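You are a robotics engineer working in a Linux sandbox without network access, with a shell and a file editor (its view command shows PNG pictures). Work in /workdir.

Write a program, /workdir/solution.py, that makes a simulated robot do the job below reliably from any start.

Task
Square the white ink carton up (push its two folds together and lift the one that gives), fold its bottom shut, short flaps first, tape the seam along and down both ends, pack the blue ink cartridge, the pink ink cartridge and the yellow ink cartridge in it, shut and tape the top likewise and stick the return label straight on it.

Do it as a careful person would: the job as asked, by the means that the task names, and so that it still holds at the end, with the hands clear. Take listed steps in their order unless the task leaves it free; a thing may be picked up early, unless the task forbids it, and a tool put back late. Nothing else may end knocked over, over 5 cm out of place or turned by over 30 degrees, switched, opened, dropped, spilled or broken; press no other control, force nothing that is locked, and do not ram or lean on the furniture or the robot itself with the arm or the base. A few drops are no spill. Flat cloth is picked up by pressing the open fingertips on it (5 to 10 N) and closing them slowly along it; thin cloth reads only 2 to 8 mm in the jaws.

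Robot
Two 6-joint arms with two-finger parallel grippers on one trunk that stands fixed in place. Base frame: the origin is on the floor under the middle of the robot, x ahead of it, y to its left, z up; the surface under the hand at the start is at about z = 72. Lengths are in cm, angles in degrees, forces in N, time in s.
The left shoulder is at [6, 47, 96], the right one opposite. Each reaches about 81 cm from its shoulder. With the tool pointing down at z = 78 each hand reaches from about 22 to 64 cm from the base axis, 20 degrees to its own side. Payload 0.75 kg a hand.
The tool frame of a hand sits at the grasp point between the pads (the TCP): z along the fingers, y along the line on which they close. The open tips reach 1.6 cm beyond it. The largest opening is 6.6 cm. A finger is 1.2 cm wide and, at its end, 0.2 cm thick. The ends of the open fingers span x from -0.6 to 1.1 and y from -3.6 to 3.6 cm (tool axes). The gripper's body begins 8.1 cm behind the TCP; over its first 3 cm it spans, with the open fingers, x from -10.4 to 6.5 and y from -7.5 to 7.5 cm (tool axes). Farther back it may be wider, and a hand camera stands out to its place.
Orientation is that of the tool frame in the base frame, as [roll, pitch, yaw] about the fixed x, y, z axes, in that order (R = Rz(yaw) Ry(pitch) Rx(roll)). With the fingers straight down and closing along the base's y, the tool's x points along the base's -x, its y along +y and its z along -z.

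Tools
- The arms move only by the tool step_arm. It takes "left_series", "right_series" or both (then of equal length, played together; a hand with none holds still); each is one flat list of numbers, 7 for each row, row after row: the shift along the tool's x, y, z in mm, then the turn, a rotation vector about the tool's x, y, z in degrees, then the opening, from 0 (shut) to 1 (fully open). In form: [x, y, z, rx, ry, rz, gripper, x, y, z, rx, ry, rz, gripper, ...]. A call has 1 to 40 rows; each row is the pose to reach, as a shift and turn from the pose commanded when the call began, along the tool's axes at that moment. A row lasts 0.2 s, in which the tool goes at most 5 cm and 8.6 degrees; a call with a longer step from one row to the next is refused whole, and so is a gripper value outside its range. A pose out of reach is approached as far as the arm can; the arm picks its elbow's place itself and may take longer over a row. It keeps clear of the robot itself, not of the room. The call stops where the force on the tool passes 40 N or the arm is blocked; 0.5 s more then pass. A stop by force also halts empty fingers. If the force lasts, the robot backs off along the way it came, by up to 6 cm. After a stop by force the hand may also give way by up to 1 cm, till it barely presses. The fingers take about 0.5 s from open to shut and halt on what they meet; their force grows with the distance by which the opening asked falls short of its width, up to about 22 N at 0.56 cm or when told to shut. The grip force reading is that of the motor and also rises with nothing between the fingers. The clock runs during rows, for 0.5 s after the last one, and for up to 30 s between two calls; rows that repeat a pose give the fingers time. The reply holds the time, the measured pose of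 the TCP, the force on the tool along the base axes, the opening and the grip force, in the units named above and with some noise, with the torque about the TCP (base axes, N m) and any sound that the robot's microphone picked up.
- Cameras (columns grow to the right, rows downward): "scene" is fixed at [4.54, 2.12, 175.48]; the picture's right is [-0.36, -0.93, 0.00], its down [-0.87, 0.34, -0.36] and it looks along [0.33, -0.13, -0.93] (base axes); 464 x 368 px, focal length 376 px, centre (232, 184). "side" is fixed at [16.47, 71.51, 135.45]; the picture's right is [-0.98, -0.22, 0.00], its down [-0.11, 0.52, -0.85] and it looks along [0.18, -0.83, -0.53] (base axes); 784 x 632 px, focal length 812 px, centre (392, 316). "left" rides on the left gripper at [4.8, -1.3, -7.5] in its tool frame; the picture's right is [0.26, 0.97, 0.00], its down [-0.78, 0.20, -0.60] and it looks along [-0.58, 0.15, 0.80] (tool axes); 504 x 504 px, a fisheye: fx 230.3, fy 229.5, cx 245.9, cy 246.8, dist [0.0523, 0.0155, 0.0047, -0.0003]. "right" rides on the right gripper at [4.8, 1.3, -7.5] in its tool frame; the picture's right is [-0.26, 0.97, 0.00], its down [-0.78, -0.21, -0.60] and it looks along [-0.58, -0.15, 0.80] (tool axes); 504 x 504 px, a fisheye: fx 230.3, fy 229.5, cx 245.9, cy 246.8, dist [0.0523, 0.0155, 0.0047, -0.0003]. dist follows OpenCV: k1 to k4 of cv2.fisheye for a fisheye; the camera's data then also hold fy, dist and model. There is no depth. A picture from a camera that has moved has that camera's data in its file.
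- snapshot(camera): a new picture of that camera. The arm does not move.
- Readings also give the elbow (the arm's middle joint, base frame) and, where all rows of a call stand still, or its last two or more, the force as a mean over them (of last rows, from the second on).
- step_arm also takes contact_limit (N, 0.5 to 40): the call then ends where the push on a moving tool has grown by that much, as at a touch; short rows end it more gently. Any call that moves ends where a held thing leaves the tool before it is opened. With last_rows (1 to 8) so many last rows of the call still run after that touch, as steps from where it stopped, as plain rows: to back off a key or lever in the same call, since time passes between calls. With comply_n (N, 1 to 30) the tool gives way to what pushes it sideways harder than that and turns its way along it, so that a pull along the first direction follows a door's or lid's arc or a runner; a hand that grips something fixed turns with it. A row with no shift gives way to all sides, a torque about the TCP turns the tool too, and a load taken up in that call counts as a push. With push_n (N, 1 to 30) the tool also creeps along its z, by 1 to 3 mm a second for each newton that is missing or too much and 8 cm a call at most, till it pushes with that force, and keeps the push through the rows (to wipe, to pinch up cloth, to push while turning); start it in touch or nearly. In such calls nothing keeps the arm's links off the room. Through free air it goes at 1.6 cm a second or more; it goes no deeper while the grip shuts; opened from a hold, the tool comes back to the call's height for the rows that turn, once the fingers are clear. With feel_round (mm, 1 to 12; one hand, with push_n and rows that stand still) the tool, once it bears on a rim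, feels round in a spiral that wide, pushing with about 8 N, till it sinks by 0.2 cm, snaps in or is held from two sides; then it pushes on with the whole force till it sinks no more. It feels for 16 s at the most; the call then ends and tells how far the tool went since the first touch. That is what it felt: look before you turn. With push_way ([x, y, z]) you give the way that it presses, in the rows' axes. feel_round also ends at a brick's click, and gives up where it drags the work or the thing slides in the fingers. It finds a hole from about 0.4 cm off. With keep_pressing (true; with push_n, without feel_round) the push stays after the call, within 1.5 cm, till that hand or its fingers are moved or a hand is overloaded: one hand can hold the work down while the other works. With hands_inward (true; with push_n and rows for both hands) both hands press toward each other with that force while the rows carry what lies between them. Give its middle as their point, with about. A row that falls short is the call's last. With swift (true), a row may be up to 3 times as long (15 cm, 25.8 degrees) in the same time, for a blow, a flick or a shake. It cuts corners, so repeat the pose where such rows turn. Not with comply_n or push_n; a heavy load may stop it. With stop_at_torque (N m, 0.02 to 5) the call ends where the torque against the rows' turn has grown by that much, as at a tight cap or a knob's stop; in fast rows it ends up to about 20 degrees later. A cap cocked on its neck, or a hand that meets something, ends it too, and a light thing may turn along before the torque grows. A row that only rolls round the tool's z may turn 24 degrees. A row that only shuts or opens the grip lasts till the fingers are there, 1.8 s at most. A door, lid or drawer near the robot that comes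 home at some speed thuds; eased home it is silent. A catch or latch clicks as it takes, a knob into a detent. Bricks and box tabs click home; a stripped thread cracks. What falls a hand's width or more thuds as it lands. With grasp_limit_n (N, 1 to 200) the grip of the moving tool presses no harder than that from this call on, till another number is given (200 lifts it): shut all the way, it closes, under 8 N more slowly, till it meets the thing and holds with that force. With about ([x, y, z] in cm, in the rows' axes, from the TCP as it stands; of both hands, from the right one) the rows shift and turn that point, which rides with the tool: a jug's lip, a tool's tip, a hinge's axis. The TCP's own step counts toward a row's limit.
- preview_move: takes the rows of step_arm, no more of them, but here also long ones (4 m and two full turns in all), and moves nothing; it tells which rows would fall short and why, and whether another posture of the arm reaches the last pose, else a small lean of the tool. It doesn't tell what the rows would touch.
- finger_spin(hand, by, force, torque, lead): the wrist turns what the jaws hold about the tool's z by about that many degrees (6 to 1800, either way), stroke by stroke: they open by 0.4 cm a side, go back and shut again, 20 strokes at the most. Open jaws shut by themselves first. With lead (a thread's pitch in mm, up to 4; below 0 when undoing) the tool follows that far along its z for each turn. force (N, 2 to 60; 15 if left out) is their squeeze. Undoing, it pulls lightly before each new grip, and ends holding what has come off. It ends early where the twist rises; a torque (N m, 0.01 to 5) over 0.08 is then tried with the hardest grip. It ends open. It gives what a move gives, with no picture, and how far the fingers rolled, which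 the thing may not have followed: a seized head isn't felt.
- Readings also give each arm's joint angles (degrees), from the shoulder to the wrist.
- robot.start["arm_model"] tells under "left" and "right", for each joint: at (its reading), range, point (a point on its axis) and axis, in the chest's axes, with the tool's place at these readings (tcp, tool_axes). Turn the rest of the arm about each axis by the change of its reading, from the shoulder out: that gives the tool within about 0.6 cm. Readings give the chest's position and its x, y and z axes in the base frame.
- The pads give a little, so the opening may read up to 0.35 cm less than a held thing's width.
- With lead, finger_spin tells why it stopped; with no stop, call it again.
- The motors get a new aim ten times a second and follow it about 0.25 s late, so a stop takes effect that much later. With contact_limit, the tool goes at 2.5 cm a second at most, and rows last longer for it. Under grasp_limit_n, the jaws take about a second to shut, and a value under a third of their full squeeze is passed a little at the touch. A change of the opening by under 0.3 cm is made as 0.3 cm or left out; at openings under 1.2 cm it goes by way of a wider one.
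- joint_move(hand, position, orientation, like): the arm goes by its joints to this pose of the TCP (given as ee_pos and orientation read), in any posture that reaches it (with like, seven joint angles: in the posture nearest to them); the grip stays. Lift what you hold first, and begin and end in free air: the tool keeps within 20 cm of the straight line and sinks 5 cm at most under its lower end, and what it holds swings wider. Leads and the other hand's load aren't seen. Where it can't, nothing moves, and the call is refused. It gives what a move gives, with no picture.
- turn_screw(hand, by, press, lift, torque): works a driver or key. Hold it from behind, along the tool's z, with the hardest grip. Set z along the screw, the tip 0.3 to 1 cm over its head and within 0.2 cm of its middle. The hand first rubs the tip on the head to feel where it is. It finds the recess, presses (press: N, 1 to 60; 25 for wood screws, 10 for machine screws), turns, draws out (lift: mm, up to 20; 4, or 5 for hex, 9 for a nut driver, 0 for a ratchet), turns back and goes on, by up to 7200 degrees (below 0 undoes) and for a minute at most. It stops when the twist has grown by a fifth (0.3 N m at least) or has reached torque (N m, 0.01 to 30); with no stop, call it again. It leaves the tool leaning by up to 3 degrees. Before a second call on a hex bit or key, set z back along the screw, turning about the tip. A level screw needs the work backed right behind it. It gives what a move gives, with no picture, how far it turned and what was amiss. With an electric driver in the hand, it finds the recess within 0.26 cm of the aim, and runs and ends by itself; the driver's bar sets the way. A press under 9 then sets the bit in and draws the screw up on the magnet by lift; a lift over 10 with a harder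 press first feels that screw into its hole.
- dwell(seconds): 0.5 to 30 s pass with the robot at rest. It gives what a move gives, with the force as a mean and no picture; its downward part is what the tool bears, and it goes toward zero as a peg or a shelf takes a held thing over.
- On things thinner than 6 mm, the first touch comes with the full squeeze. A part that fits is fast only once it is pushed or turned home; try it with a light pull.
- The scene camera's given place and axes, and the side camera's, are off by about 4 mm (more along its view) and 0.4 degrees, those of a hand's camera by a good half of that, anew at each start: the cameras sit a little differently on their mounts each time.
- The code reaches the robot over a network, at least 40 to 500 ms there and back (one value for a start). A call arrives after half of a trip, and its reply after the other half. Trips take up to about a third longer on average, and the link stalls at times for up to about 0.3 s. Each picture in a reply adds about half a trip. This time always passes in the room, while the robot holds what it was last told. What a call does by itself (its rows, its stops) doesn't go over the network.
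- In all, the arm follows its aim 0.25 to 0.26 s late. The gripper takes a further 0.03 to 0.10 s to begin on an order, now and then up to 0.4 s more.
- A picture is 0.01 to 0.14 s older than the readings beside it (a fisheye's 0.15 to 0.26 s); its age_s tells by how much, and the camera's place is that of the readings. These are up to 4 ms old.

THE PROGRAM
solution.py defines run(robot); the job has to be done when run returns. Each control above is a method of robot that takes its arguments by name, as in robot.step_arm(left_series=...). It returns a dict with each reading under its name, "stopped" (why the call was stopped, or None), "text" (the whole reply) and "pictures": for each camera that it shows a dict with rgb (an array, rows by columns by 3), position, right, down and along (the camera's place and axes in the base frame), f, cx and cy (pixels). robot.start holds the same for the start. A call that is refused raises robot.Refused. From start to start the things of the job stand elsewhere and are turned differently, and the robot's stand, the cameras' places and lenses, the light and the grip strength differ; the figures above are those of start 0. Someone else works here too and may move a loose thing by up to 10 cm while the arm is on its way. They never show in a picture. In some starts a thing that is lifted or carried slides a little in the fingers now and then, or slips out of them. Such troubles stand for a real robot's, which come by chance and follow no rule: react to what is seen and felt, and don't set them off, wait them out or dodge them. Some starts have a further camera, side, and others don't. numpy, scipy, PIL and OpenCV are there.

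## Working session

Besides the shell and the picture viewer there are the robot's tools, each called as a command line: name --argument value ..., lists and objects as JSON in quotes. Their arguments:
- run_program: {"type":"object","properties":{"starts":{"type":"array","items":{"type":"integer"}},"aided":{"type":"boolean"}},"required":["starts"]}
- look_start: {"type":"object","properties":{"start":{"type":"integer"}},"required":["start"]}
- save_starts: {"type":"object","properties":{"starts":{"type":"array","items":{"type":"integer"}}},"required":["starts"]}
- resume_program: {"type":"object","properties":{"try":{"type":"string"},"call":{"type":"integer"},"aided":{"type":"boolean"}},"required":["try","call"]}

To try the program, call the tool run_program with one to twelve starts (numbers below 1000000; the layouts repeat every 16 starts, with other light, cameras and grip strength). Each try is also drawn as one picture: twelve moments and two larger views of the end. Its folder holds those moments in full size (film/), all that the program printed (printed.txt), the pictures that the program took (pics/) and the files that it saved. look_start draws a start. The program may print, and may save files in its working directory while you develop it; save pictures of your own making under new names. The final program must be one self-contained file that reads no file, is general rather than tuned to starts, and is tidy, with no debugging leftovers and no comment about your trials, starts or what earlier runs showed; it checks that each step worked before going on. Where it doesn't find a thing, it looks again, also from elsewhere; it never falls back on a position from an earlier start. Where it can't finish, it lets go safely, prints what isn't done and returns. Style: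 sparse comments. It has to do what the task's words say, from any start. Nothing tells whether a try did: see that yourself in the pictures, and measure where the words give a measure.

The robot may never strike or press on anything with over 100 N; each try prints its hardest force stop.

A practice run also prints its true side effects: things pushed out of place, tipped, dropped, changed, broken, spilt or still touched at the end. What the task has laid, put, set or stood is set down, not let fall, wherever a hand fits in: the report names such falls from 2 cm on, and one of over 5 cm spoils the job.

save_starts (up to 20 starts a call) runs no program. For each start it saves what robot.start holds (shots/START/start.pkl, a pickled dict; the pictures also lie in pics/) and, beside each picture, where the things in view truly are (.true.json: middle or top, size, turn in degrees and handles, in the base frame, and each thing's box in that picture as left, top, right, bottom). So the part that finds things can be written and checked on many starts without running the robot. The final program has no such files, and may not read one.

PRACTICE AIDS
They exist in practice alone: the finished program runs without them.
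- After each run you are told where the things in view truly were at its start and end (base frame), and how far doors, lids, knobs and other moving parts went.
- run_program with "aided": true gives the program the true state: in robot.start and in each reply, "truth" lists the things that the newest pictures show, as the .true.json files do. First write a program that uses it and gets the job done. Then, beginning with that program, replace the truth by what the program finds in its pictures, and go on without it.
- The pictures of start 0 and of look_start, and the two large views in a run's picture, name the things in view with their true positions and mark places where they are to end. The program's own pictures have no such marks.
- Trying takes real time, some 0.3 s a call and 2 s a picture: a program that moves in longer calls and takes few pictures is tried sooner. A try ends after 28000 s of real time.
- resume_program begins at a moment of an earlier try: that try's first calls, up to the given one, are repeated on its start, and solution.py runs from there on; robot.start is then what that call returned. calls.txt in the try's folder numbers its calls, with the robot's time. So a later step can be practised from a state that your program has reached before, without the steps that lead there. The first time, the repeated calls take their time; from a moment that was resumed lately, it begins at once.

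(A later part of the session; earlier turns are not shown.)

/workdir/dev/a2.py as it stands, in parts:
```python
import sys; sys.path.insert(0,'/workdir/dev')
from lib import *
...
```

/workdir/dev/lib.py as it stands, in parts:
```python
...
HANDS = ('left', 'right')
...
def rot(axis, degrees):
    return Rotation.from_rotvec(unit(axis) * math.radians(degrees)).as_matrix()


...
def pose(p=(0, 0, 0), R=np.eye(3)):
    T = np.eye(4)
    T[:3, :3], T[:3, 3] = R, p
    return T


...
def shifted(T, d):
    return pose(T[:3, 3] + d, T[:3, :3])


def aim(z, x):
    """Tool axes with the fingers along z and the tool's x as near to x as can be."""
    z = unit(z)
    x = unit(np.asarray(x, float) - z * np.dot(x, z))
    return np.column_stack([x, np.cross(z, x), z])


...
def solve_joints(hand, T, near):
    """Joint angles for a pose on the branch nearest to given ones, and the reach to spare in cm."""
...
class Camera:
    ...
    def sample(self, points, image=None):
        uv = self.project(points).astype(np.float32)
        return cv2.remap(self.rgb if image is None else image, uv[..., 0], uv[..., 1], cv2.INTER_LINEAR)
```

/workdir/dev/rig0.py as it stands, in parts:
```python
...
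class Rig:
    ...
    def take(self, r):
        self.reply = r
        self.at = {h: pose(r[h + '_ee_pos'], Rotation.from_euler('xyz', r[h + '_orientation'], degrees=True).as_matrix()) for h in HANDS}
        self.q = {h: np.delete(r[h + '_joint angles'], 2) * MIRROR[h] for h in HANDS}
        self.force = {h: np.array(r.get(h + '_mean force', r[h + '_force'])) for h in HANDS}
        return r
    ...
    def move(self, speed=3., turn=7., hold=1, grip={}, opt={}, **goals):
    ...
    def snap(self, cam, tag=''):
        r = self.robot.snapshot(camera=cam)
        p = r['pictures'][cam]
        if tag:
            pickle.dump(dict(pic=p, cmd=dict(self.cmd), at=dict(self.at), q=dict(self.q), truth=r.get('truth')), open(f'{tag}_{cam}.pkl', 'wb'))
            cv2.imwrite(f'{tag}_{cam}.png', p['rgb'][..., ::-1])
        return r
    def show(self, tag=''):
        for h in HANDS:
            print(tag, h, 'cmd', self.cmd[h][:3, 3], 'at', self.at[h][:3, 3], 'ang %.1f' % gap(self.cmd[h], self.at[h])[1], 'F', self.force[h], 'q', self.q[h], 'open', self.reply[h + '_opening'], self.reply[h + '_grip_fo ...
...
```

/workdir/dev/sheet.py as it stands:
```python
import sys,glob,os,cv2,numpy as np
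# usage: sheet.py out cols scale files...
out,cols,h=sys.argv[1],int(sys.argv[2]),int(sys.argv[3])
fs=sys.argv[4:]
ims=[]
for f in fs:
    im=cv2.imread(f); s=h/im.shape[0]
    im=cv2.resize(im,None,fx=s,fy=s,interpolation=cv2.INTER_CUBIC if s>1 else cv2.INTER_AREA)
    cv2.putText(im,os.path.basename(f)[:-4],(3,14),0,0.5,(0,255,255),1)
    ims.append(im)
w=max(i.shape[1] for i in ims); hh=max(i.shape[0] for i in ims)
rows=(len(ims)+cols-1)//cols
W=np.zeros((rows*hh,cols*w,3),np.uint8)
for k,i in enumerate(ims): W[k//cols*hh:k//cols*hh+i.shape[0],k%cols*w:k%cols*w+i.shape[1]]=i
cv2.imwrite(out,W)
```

View /workdir/v/a.png

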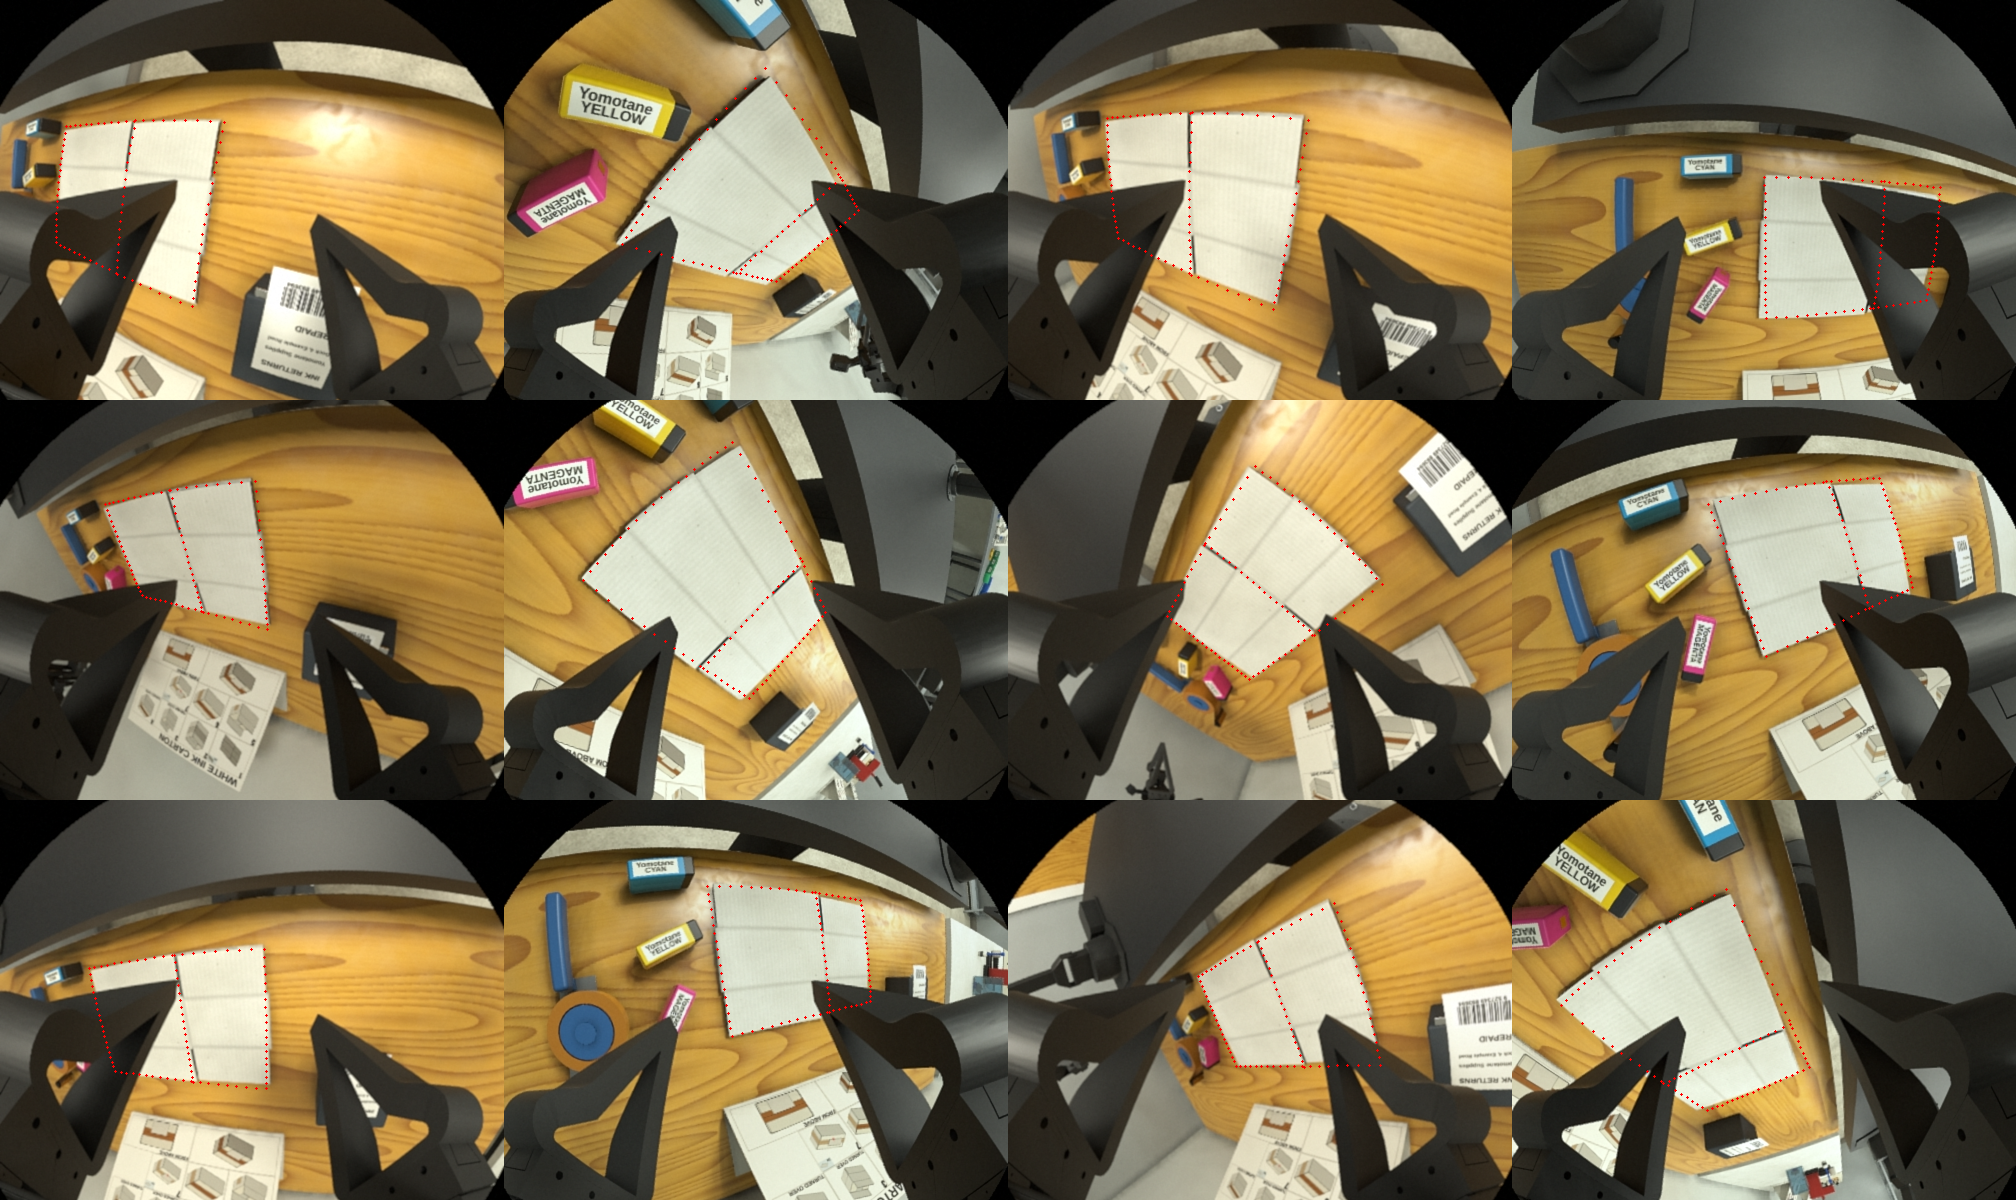

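```bash
cd /workdir; cat >> dev/rig0.py <<'E'
CAM_AT = {'left': np.array([4.8, -1.3, -7.5]), 'right': np.array([4.8, 1.3, -7.5])}
def look_pose(h, eye, target, xhint):
    R = aim(np.array(target, float) - eye, xhint)
    return pose(np.array(eye, float) - R @ CAM_AT[h], R)
import builtins
_out = open('out.txt', 'w')
def print(*a, **k):
    builtins.print(*a, **k, file=_out, flush=True)
E
cat > dev/e2.py <<'E'
def run(robot):
    rig = Rig(robot)
    rig.move(left=pose([30, 35, 100], aim(-Z, -X)))
    def v(tag, eye, tgt, xh, h='right'):
        T = look_pose(h, eye, tgt, xh)
        q, sp = solve_joints(h, T, rig.q[h])
        print(tag, T[:3, 3], q, sp)
        up = shifted(rig.cmd[h], [0,0,max(0, 92 - rig.cmd[h][2,3])])
        rig.move(**{h: [up, shifted(T, [0,0,max(0, 92 - T[2,3])]), T]}, hold=3)
        rig.show(tag); rig.snap(h, tag)
    v('c1', [44, -16, 87], [58, -12, 77], [-1, 0, 0])
    v('c2', [46, -14, 95], [63, -9, 85], [-1, 0, 0])
    v('g1', [54, -50, 91], [54, -50, 75], [-1, 0, 0])
    v('g2', [45, -48, 97], [42, -48, 75], [-1, 0, 0])
    v('g3', [54, -61, 85], [54, -50, 75], [0, -1, 0])
    v('g4', [52, -40, 89], [54, -50, 75], [0, 1, 0])
    v('g5', [32, -49, 92], [32, -49, 75], [-1, 0, 0])
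    v('g6', [34, -60, 86], [34, -49, 75], [0, -1, 0])
    v('g7', [61, -50, 91], [54, -50, 75], [-1, 0, 0])
    v('f1', [30, 26, 89], [42, 25.5, 79], [-1, 0, 0], 'left')
    v('f2', [41, 39, 87], [42, 25.5, 79], [0, 1, 0], 'left')
E
cat dev/lib.py dev/rig0.py dev/e2.py > solution.py
```

```text
(no output)
```

run_program --starts '[0]'

```text
start 0: the program ran to its end; ended at 57 s after 23 calls; force stops 0; side effects: none; picture: runs/004_start0/film.png
truly, at the start (base frame, cm): white ink carton middle [37.8, 0.0, 72.2], turned -90.0 degrees; blue ink cartridge middle [24.3, -34.0, 74.6], turned 3.0 degrees; white ink carton inside top [33.3, 0.0, 79.8], turned -90.0 degrees; pink ink cartridge middle [45.3, -34.6, 74.6], turned -123.0 degrees; yellow ink cartridge middle [35.0, -33.7, 74.6], turned 21.0 degrees; return label middle [45.3, 25.5, 79.5], turned -90.0 degrees; white ink carton left wall middle [37.8, 3.5, 72.8], turned to 2.0 degrees (shut 90.0, open 0.0); white ink carton left bottom flap middle [29.3, 3.5, 72.8], turned to 0.0 degrees (shut 90.0, open 0.0); white ink carton front bottom flap middle [28.9, 0.0, 72.2], turned to 0.0 degrees (shut 90.0, open 0.0); white ink carton left top flap middle [46.3, 3.5, 72.8], turned to 0.0 degrees (shut 90.0, open 0.0); blue tape gun middle [41.2, -47.3, 74.9], turned -2.0 degrees; white ink carton front top flap middle [46.7, 0.0, 72.2], turned to 0.0 degrees (shut 90.0, open 0.0); white ink carton right bottom flap middle [29.3, -18.5, 72.4], turned to -0.0 degrees (shut 90.0, open 0.0); white ink carton back wall middle [37.8, -15.0, 73.1], turned to 178.0 degrees (shut 90.0, open 0.0); white ink carton back bottom flap middle [28.9, -15.0, 73.1], turned to 0.0 degrees (shut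 90.0, open 0.0); label feeder middle [47.9, 25.5, 75.7], turned -90.0 degrees
truly, at the end (base frame, cm): white ink carton middle [37.8, 0.0, 72.2], turned -90.0 degrees; blue ink cartridge middle [24.3, -34.0, 74.6], turned 3.0 degrees; white ink carton inside top [33.3, 0.0, 79.8], turned -90.0 degrees; pink ink cartridge middle [45.3, -34.6, 74.6], turned -123.0 degrees; yellow ink cartridge middle [35.0, -33.7, 74.6], turned 21.0 degrees; return label middle [45.3, 25.5, 79.5], turned -90.0 degrees; label feeder middle [47.9, 25.5, 75.7], turned -90.0 degrees; blue tape gun middle [41.2, -47.3, 74.9], turned -2.0 degrees; white ink carton left wall middle [37.8, 3.5, 72.8], turned to 2.0 degrees (shut 90.0, open 0.0); white ink carton left top flap middle [46.3, 3.5, 72.8], turned to 0.0 degrees (shut 90.0, open 0.0); white ink carton left bottom flap middle [29.3, 3.5, 72.8], turned to 0.0 degrees (shut 90.0, open 0.0); white ink carton front top flap middle [46.7, 0.0, 72.2], turned to 0.0 degrees (shut 90.0, open 0.0); white ink carton front bottom flap middle [28.9, 0.0, 72.2], turned to 0.0 degrees (shut 90.0, open 0.0); white ink carton right top flap middle [46.3, -18.5, 72.4], turned to -0.0 degrees (shut 90.0, open 0.0); white ink carton back top flap middle [46.7, -15.0, 73.1], turned to 0.0 degrees (shut 90.0, open 0.0); white ink carton right wall middle [37.8, -18.5, 72.4], turned to 2.0 degrees (shut 90.0, open 0.0)
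truly, parts that move: white ink carton left wall turns from 90 (shut) to 0 (open) degrees: 2 at the start, 2 to 2 on the way, 2 at the end; white ink carton left bottom flap turns from 90 (shut) to 0 (open) degrees: 0 at the start, 0 to 0 on the way, 0 at the end; white ink carton front bottom flap turns from 90 (shut) to 0 (open) degrees: 0 at the start, 0 to 0 on the way, 0 at the end; white ink carton left top flap turns from 90 (shut) to 0 (open) degrees: 0 at the start, 0 to 0 on the way, 0 at the end; white ink carton front top flap turns from 90 (shut) to 0 (open) degrees: 0 at the start, 0 to 0 on the way, 0 at the end; white ink carton right bottom flap turns from 90 (shut) to 0 (open) degrees: -0 at the start, -0 to -0 on the way, -0 at the end; white ink carton back wall turns from 90 (shut) to 0 (open) degrees: 178 at the start, 178 to 178 on the way, 178 at the end; white ink carton back bottom flap turns from 90 (shut) to 0 (open) degrees: 0 at the start, 0 to 0 on the way, 0 at the end
```

```bash
cd /workdir; R=$(ls -d runs/*|tail -1); grep -v "left cmd" $R/out.txt | cut -c1-170; python3 dev/sheet.py v/a.png 3 660 $R/{c1,c2,g1,g2,g3,g4}_right.png;  python3 dev/sheet.py v/b.png 3 660 $R/{g5,g6,g7}_right.png $R/f?_left.png
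```

```text
c1 [ 52.87 -16.92  85.8 ] [ 39.46  29.41 108.04  62.11 -21.85 -19.69] 20.365326660003355
c1 right cmd [ 52.87 -16.92  85.8 ] at [ 52.98 -16.59  86.24] ang 0.7 F [0.76 0.63 1.99] q [  39.7   29.3  107.6 -117.4   22.   160. ] open 6.59 0.1 t 7.0
c2 [ 54.9  -15.11  94.32] [ 39.94  23.32 101.34 -98.14  20.58 141.68] 17.786906285185324
c2 right cmd [ 54.9  -15.11  94.32] at [ 55.   -15.31  93.83] ang 0.7 F [-2.68 -2.83  0.53] q [ 39.6  23.7 101.3 -97.3  20.2 140.7] open 6.59 0.1 t 10.0
g1 [ 58.8 -51.3  83.5] [  -4.66   43.04   67.23 -180.    -69.73  175.34] 7.091113095691426
g1 right cmd [ 58.8 -51.3  83.5] at [ 58.63 -51.04  83.92] ang 0.6 F [ 1.99 -0.07  1.96] q [-4.6 42.2 68.   0.5 69.7 -4.6] open 6.59 0.0 t 15.2
g2 [ 48.74 -49.3   88.92] [-2.9  24.84 88.77 -0.41 74.14 -2.76] 13.34985666557229
g2 right cmd [ 48.74 -49.3   88.92] at [ 48.83 -49.2   88.89] ang 0.5 F [ 3.49 -0.42  1.42] q [-3.  25.1 88.4  0.1 74.4 -3.2] open 6.59 0.0 t 18.7
g3 [ 55.3  -52.22  83.51] [ -22.08   49.49   68.38   43.42   86.07 -124.8 ] 7.380015725822069
g3 right cmd [ 55.3  -52.22  83.51] at [ 55.24 -52.03  83.96] ang 0.5 F [ 1.84 -0.87  1.72] q [ -21.9   48.9   68.6   43.5   86.4 -125. ] open 6.59 0.0 t 24.5
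g4 [ 51.19 -48.25  85.5 ] [  13.48   29.2    96.84  -41.43   62.78 -231.43] 16.134580057549563
g4 right cmd [ 51.19 -48.25  85.5 ] at [ 51.31 -48.23  85.69] ang 0.5 F [1.03 0.73 1.6 ] q [ 13.3  28.9  96.7 -41.1  62.6 128.2] open 6.59 0.1 t 33.0
g5 [ 36.8 -50.3  84.5] [ -6.12   6.37 127.23  -0.    46.4   -6.12] 28.476593142427262
g5 right cmd [ 36.8 -50.3  84.5] at [ 37.13 -49.98  84.7 ] ang 0.8 F [1.07 0.6  2.29] q [ -5.7   6.2 127.    0.5  46.2  -6.2] open 6.59 0.0 t 38.8
g6 [ 35.3  -51.3   84.09] [ -32.16   20.83  121.4    39.33   70.83 -146.7 ] 25.90848544134228
g6 right cmd [ 35.3  -51.3   84.09] at [ 35.44 -51.02  84.57] ang 0.7 F [ 1.13 -1.16  2.05] q [ -31.9   20.1  121.5   39.9   71.2 -146.9] open 6.59 0.0 t 44.7
g7 [ 62.39 -51.3   82.2 ] [ -3.82  74.46  11.89  -1.72 117.23  -4.29] -4.105901352588248
g7 right cmd [ 62.39 -51.3   82.2 ] at [ 58.52 -51.34  92.03] ang 15.6 F [-8.   0.5 -0.8] q [ -5.6  60.3  19.2   2.6 117.4 -17.4] open 6.59 0.0 t 49.2
f1 [38.83 27.24 87.82] [ -47.53    5.62  139.74   98.58   33.43 -136.72] 34.267043017150556
f1 right cmd [ 62.39 -51.3   82.2 ] at [ 58.58 -51.34  92.05] ang 15.7 F [-6.84  0.65 -0.45] q [ -5.6  61.   17.8   2.6 118.  -17.4] open 6.59 0.0 t 53.2
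f2 [42.26 30.1  87.43] [  0.4   22.26 120.61 106.91 -63.87 -33.85] 25.567048343989747
f2 right cmd [ 62.39 -51.3   82.2 ] at [ 58.59 -51.32  92.05] ang 15.6 F [-4.5  0.3  0.4] q [ -5.6  61.   17.7   2.6 118.1 -17.4] open 6.59 0.1 t 56.0
```

View /workdir/v/a.png

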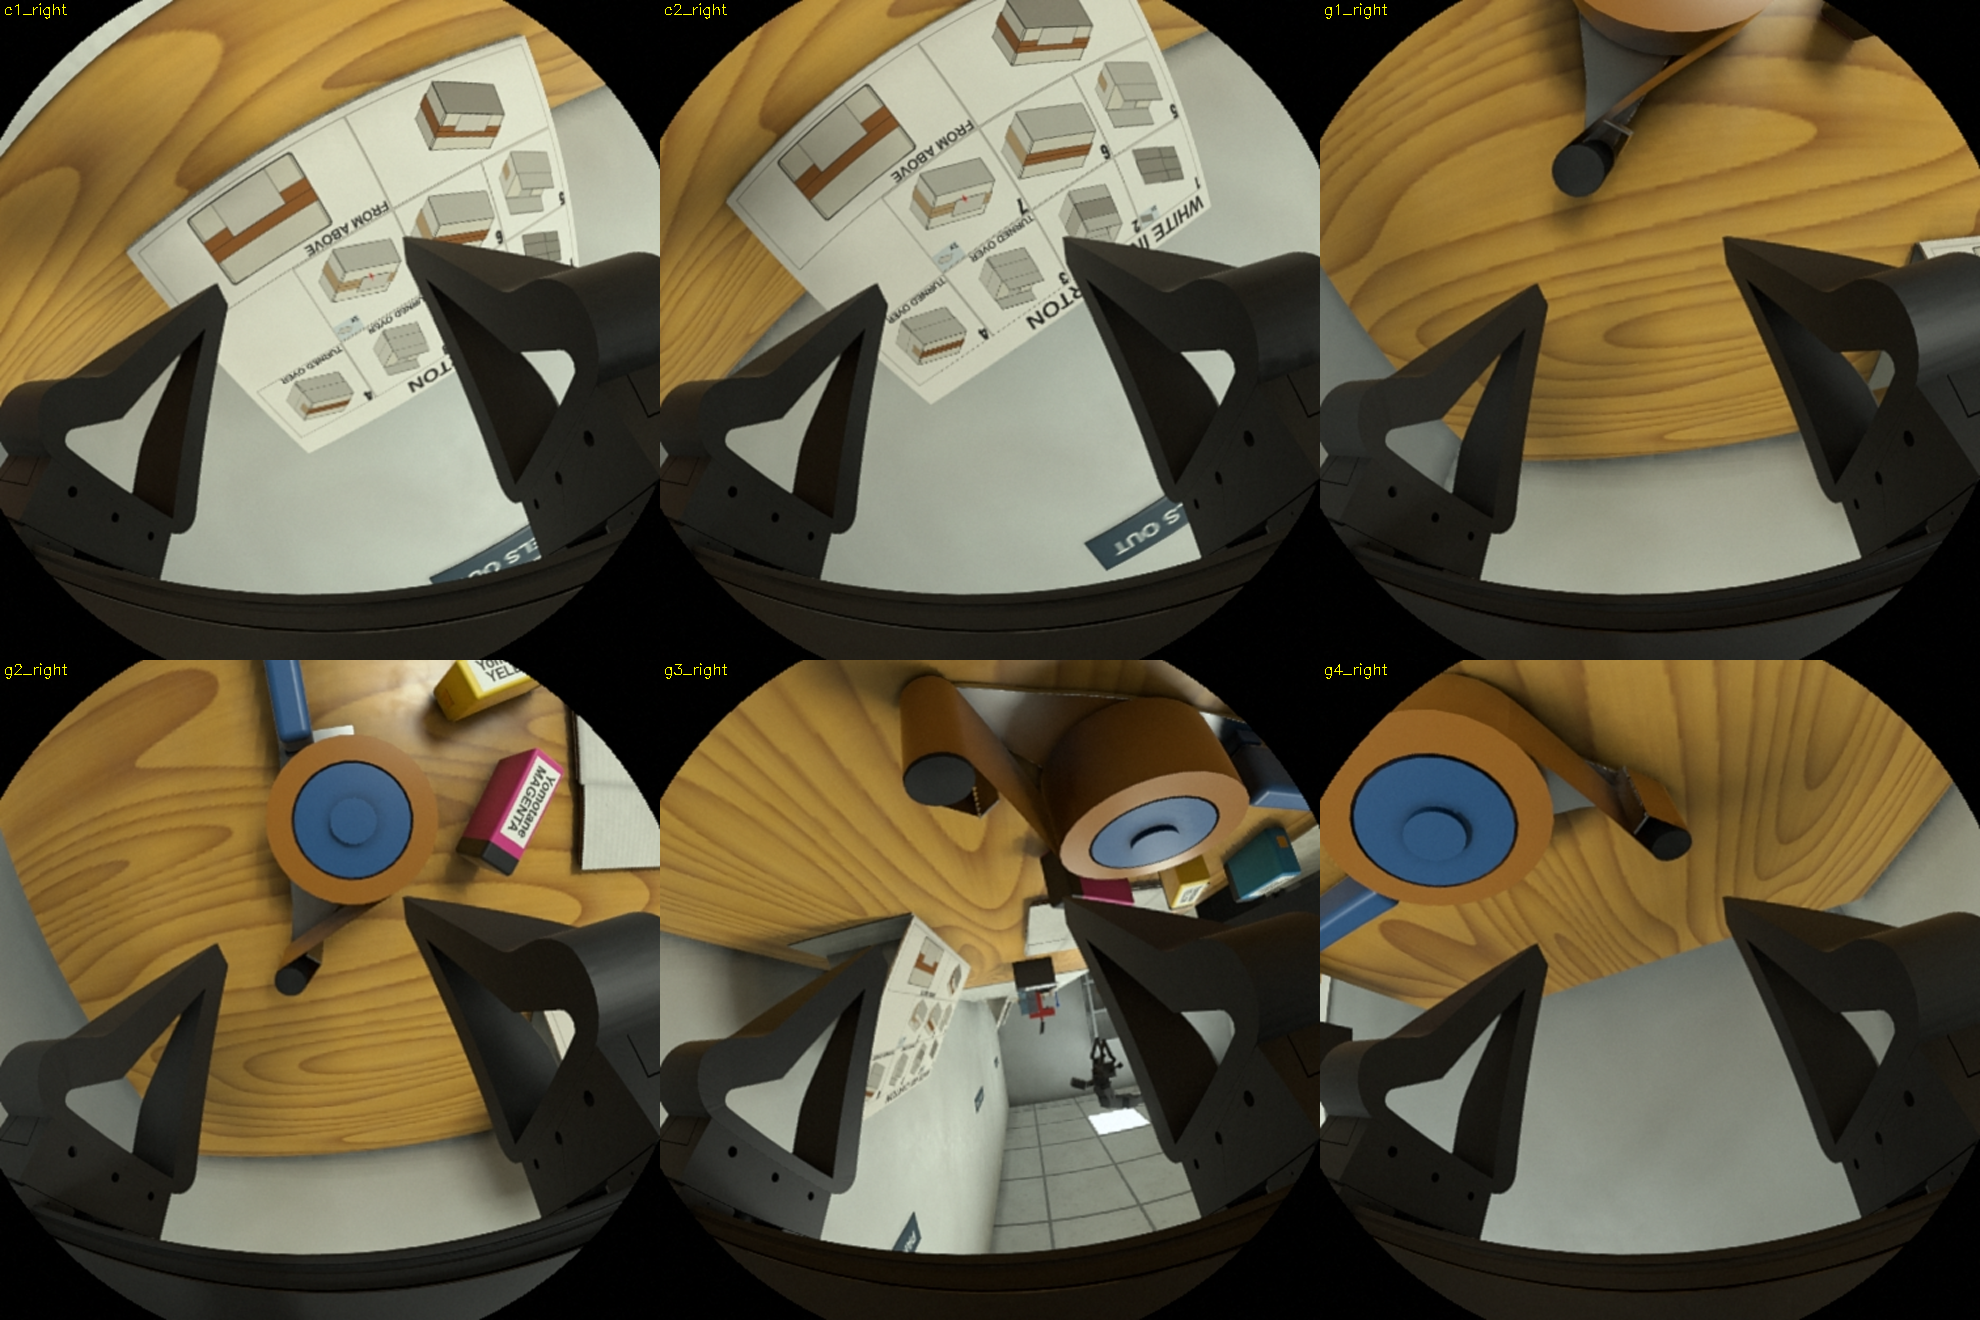

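View /workdir/v/b.png

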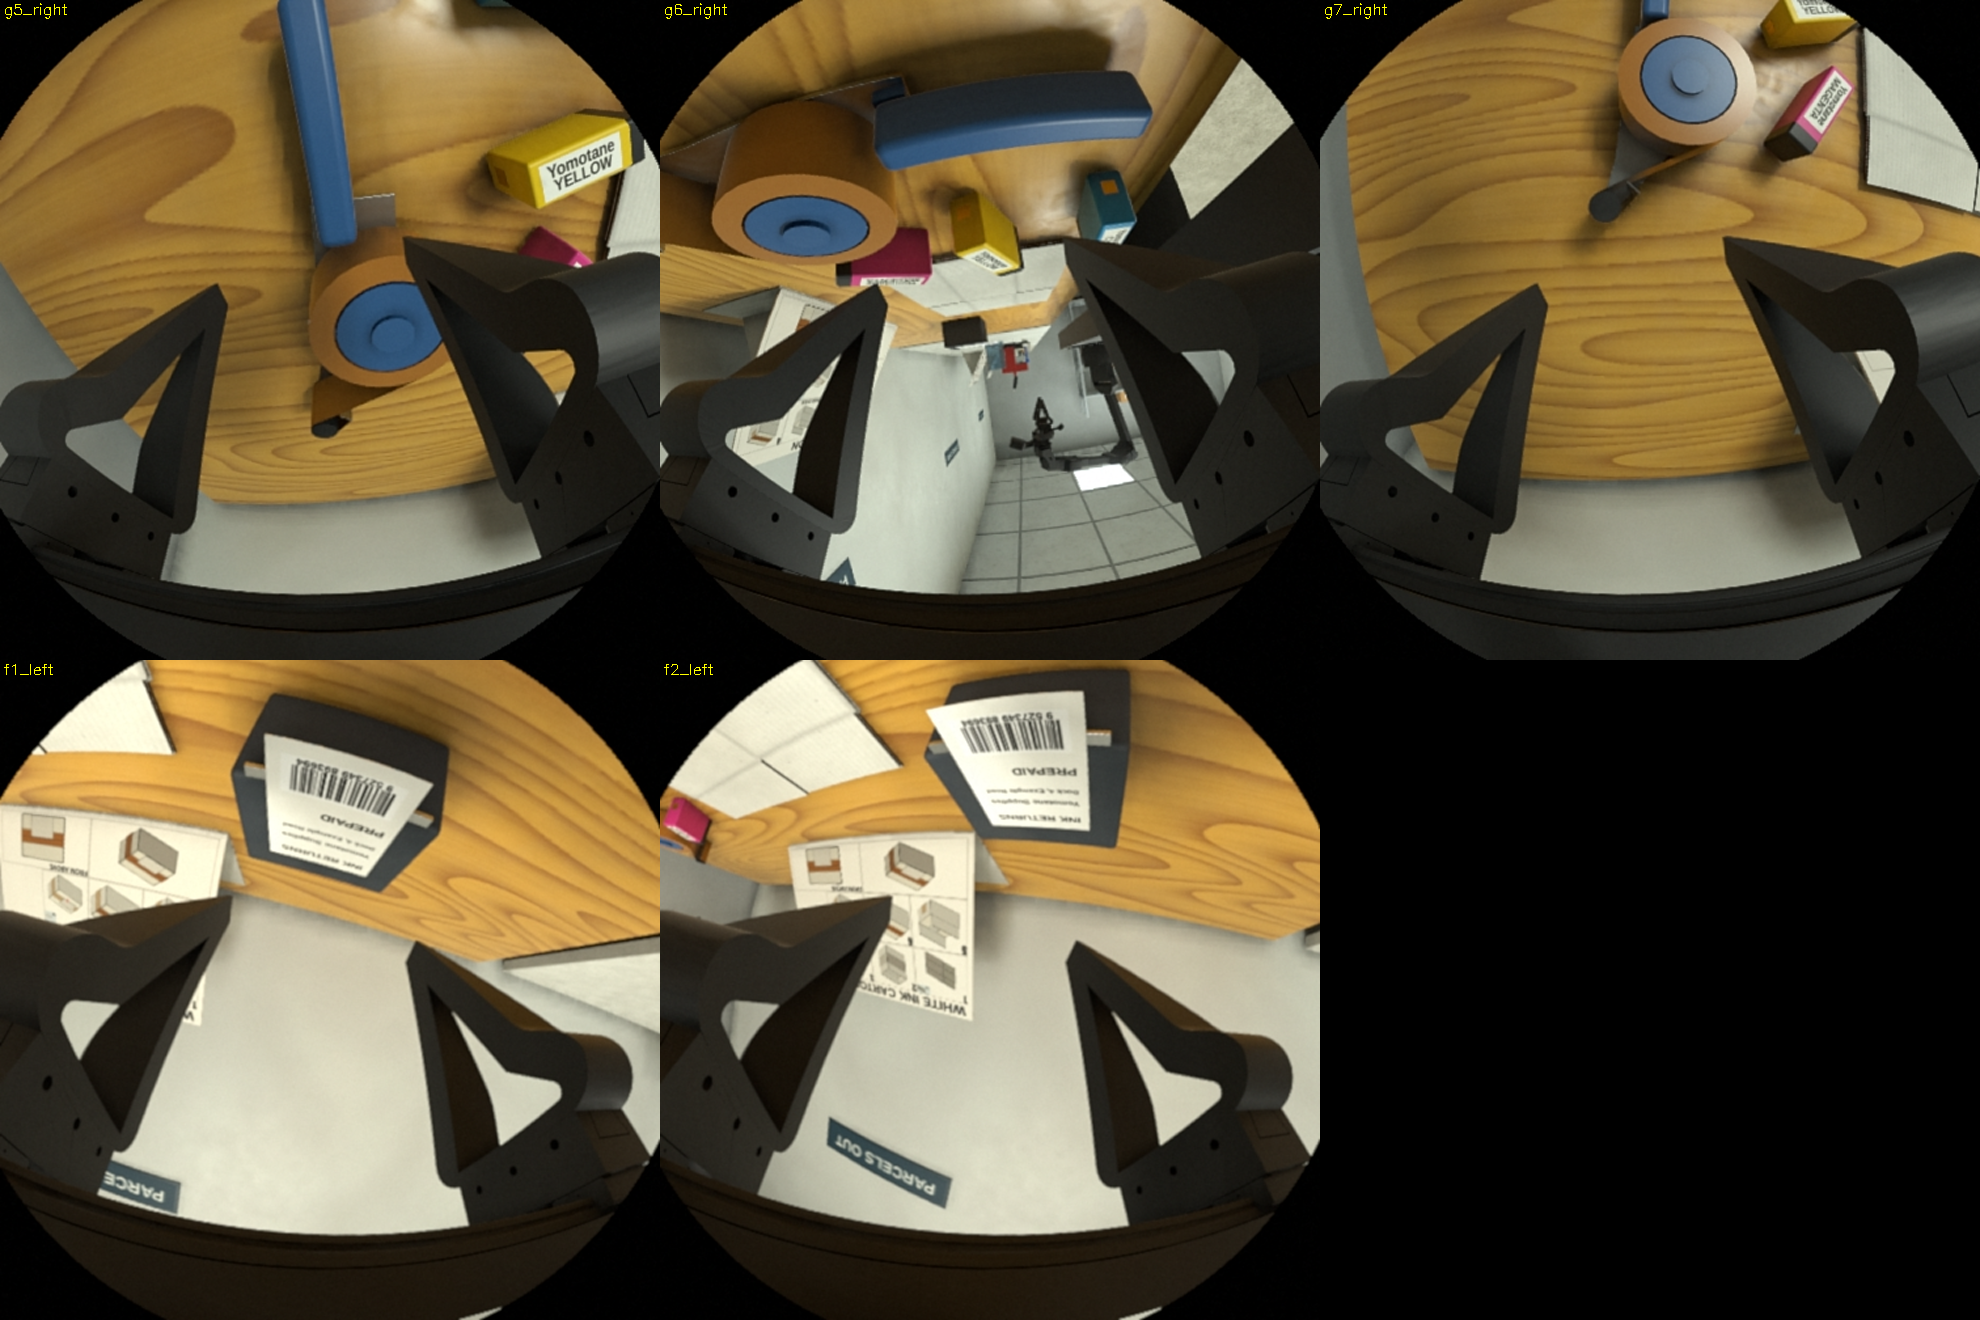

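```bash
cd /workdir; cat > dev/a3.py <<'E'
import sys; sys.path.insert(0,'/workdir/dev')
from lib import *
import pickle
def rect(tag,z,x0,x1,y0,y1,s=40):
    d=pickle.load(open(f'/workdir/runs/004_start0/{tag}_right.pkl','rb')); c=Camera(d['pic'])
    xs=np.arange(x0,x1,1/s); ys=np.arange(y1,y0,-1/s)
    G=np.stack([*np.meshgrid(xs,ys),np.full((len(ys),len(xs)),z)],-1)
    im=c.sample(G)[...,::-1].copy()
    im=np.clip((im/255.)**0.6*255,0,255).astype(np.uint8)
    for x in range(math.ceil(x0),int(x1)+1):
        for y in range(math.ceil(y0),int(y1)+1):
            cv2.circle(im,(int((x-x0)*s),int((y1-y)*s)),1 if x%5 or y%5 else 3,(0,255,0),-1)
        if x%5==0: cv2.putText(im,str(x),(int((x-x0)*s),14),0,.5,(0,0,255),1)
    for y in range(math.ceil(y0),int(y1)+1):
        if y%5==0: cv2.putText(im,str(y),(2,int((y1-y)*s)),0,.5,(0,0,255),1)
    return im
a=np.hstack([rect('g5',76.7,23,40,-54,-40),rect('g2',77.4,38,58,-54,-40)])
b=np.hstack([rect('g1',77.4,49,58,-54,-47,80),rect('g7',77.4,49,58.5,-54,-47,80)])
cv2.imwrite('/workdir/v/a.png',np.vstack([a,b]))
E
python3 dev/a3.py
```

```text
(no output)
```

View /workdir/v/a.png

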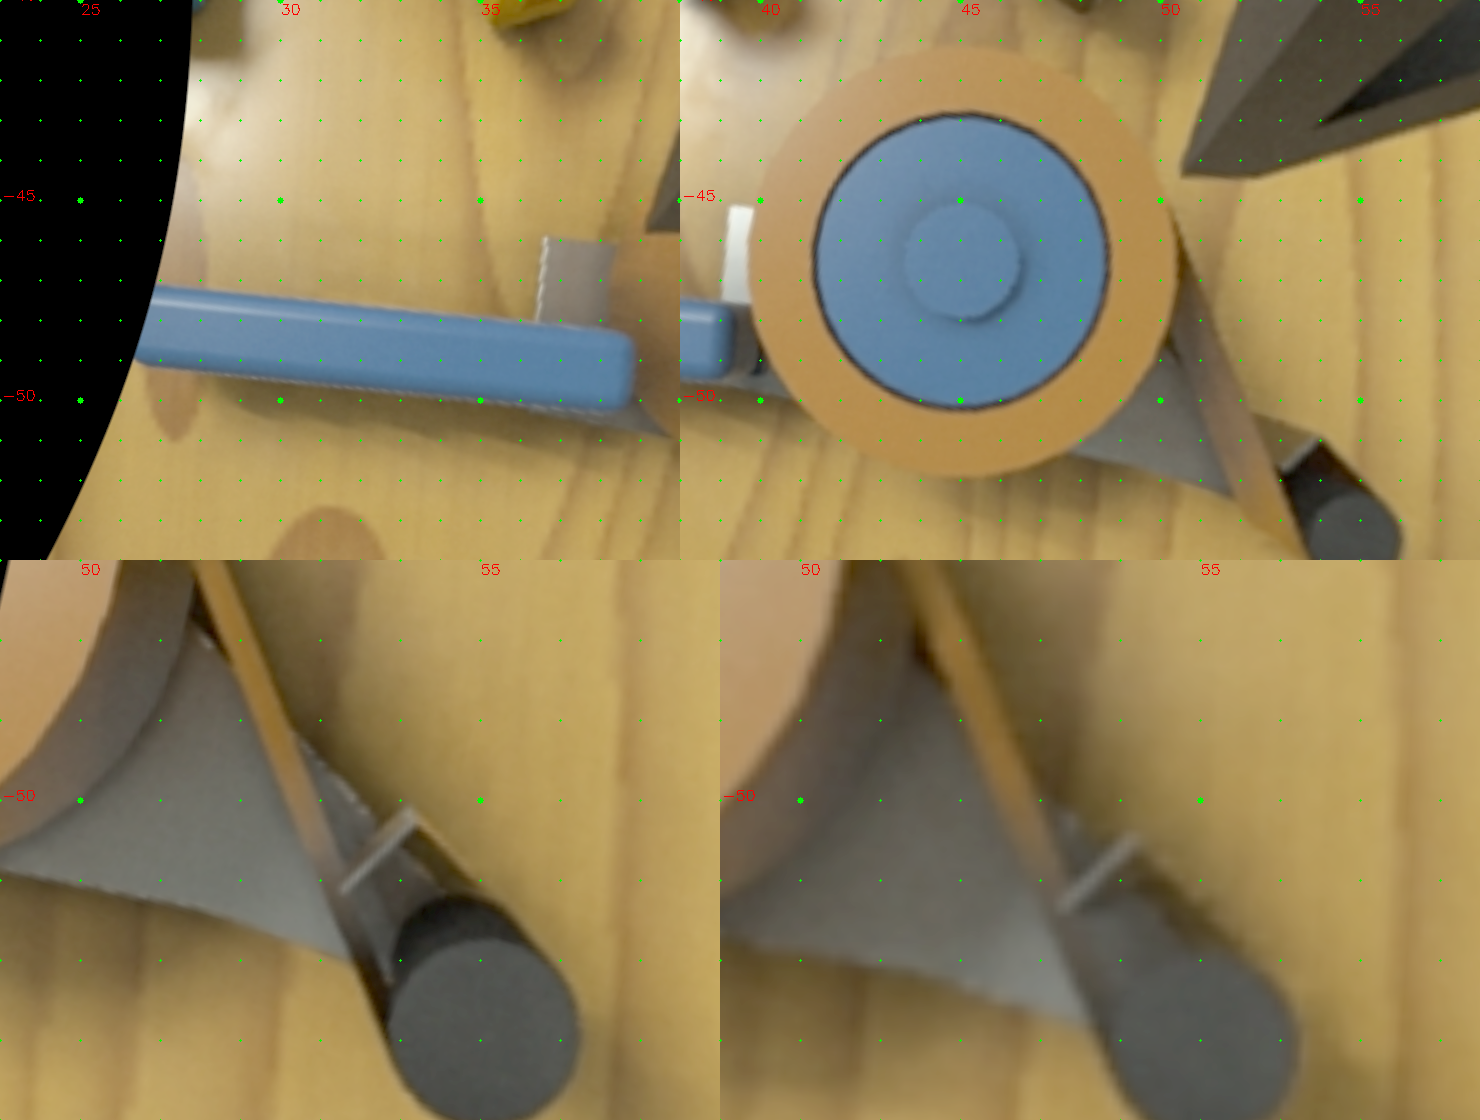

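```bash
cd /workdir; cat >> dev/rig0.py <<'E'
def toward(az, tilt, roll=0):
    """fingers pointing to azimuth az, tilted from straight down; roll 0 = housing on top"""
    return rot(Z, az) @ rot(Y, -tilt) @ np.diag([-1., 1, -1]) @ rot(Z, roll)
def tip(p, R):
    return pose(np.array(p, float) - 1.6 * R[:, 2], R)
def tipat(T):
    return T[:3, 3] + 1.6 * T[:3, 2]
SHORT = {'left wall': 'LW', 'right wall': 'RW', 'back wall': 'BW', 'left bottom flap': 'lb', 'right bottom flap': 'rb', 'front bottom flap': 'fb', 'back bottom flap': 'bb', 'left top flap': 'lt', 'right top flap': 'rt', 'front top flap': 'ft', 'back top flap': 'bt'}
def state(r):
    s = ''
    for t in sorted(r.get('truth') or [], key=lambda t: t['name']):
        n = t['name'].replace('white ink carton', '').strip()
        if n in SHORT: s += ' %s=%d' % (SHORT[n], t['now'])
        elif n == '': s += ' C=%s/%s/%s' % (t['centre'], t['yaw'], t['tilt'])
        elif n == 'inside': s += ' in=%s/%s' % (t['top'], t['yaw'])
    return s
def rep(rig, tag, cam=None, hands=HANDS):
    r = rig.reply
    if cam:
        for c in cam.split(): r = rig.snap(c, tag)
    print(tag, *['%s tip %s d %s F %s |' % (h[0], np.round(tipat(rig.at[h]), 1), np.round(tipat(rig.cmd[h]) - tipat(rig.at[h]), 1), np.round(rig.force[h], 0)) for h in hands], state(r))
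E
cat > dev/e3.py <<'E'
def square(rig, over=110):
    RL, RR = toward(-60, 45), toward(75, 35)
    rig.move(left=tip([37, 13, 80], RL), right=tip([38, -27, 82], RR), grip={'left': 0, 'right': 0})
    rig.move(left=tip([37, 13, 72.3], RL), right=tip([38, -27, 72.3], RR), speed=1.5, hold=3)
    rep(rig, 'a0', 'side')
    rig.move(left=tip([37, 11, 71.9], RL), right=tip([38, -25, 72.0], RR), speed=.5, hold=3)
    rep(rig, 'a1')
    for phi in [10, 25, 45, 70, 90, over]:
        p = math.radians(phi)
        r = 14.2
        RR = toward(75, min(60, 35 + phi * .5))
        rig.move(right=tip([38, -11 - r * math.cos(p), 71.8 + (r - 0.8) * math.sin(p)], RR), speed=1, hold=2)
        rep(rig, 'a%d' % phi, 'side' if phi in (25, 90, over) else None)
    rig.move(right=tip([38, -20, 90], RR), speed=1, hold=2)
    rep(rig, 'b0', 'side')
def run(robot):
    rig = Rig(robot)
    square(rig)
    rig.move(left=tip([30, 25, 90], toward(-60, 45)))
    for i in range(3):
        rig.take(robot.dwell(seconds=10)); rep(rig, 'w%d' % i, 'scene')
E
cat dev/lib.py dev/rig0.py dev/e3.py > solution.py
cat > dev/last.sh <<'E'
#!/bin/bash
ls -d /workdir/runs/* | sort -V | tail -1
E
chmod +x dev/last.sh
```

```text
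(no output)
```

run_program --starts '[0]' --aided true

```text
start 0: the program ran to its end; ended at 63 s after 22 calls; force stops 0; side effects: none; picture: runs/005_start0/film.png
truly, at the start (base frame, cm): white ink carton middle [37.8, 0.0, 72.2], turned -90.0 degrees; blue ink cartridge middle [24.3, -34.0, 74.6], turned 3.0 degrees; white ink carton inside top [33.3, 0.0, 79.8], turned -90.0 degrees; pink ink cartridge middle [45.3, -34.6, 74.6], turned -123.0 degrees; yellow ink cartridge middle [35.0, -33.7, 74.6], turned 21.0 degrees; return label middle [45.3, 25.5, 79.5], turned -90.0 degrees; white ink carton left wall middle [37.8, 3.5, 72.8], turned to 2.0 degrees (shut 90.0, open 0.0); white ink carton left bottom flap middle [29.3, 3.5, 72.8], turned to 0.0 degrees (shut 90.0, open 0.0); white ink carton front bottom flap middle [28.9, 0.0, 72.2], turned to 0.0 degrees (shut 90.0, open 0.0); white ink carton left top flap middle [46.3, 3.5, 72.8], turned to 0.0 degrees (shut 90.0, open 0.0); blue tape gun middle [41.2, -47.3, 74.9], turned -2.0 degrees; white ink carton front top flap middle [46.7, 0.0, 72.2], turned to 0.0 degrees (shut 90.0, open 0.0); white ink carton right bottom flap middle [29.3, -18.5, 72.4], turned to -0.0 degrees (shut 90.0, open 0.0); white ink carton back wall middle [37.8, -15.0, 73.1], turned to 178.0 degrees (shut 90.0, open 0.0); white ink carton back bottom flap middle [28.9, -15.0, 73.1], turned to 0.0 degrees (shut 90.0, open 0.0); label feeder middle [47.9, 25.5, 75.7], turned -90.0 degrees
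truly, at the end (base frame, cm): white ink carton middle [37.8, 0.0, 72.2], turned -90.0 degrees; blue ink cartridge middle [24.3, -34.0, 74.6], turned 3.0 degrees; white ink carton inside top [33.3, 0.0, 79.8], turned -90.0 degrees; pink ink cartridge middle [45.3, -34.6, 74.6], turned -123.0 degrees; yellow ink cartridge middle [34.1, -34.1, 74.6], turned 29.0 degrees; return label middle [45.3, 25.5, 79.5], turned -90.0 degrees; white ink carton back wall middle [37.8, -15.0, 73.1], turned to 178.0 degrees (shut 90.0, open 0.0); white ink carton right top flap middle [46.3, -18.5, 72.4], turned to -0.0 degrees (shut 90.0, open 0.0); white ink carton back top flap middle [46.7, -15.0, 73.1], turned to 0.0 degrees (shut 90.0, open 0.0); white ink carton back bottom flap middle [28.9, -15.0, 73.1], turned to 0.0 degrees (shut 90.0, open 0.0); label feeder middle [47.9, 25.5, 75.7], turned -90.0 degrees; white ink carton left bottom flap middle [29.3, 3.5, 72.8], turned to 0.0 degrees (shut 90.0, open 0.0); white ink carton front top flap middle [46.7, 0.0, 72.2], turned to 0.0 degrees (shut 90.0, open 0.0); blue tape gun middle [41.2, -47.3, 74.9], turned -2.0 degrees; white ink carton left wall middle [37.8, 3.5, 72.8], turned to 2.0 degrees (shut 90.0, open 0.0); white ink carton front bottom flap middle [28.9, 0.0, 72.2], turned to 0.0 degrees (shut 90.0, open 0.0)
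truly, parts that move: white ink carton left wall turns from 90 (shut) to 0 (open) degrees: 2 at the start, 2 to 2 on the way, 2 at the end; white ink carton left bottom flap turns from 90 (shut) to 0 (open) degrees: 0 at the start, 0 to 0 on the way, 0 at the end; white ink carton front bottom flap turns from 90 (shut) to 0 (open) degrees: 0 at the start, 0 to 0 on the way, 0 at the end; white ink carton left top flap turns from 90 (shut) to 0 (open) degrees: 0 at the start, 0 to 0 on the way, 0 at the end; white ink carton front top flap turns from 90 (shut) to 0 (open) degrees: 0 at the start, 0 to 0 on the way, 0 at the end; white ink carton right bottom flap turns from 90 (shut) to 0 (open) degrees: -0 at the start, -0 to -0 on the way, -0 at the end; white ink carton back wall turns from 90 (shut) to 0 (open) degrees: 178 at the start, 178 to 178 on the way, 178 at the end; white ink carton back bottom flap turns from 90 (shut) to 0 (open) degrees: 0 at the start, 0 to 0 on the way, 0 at the end
```

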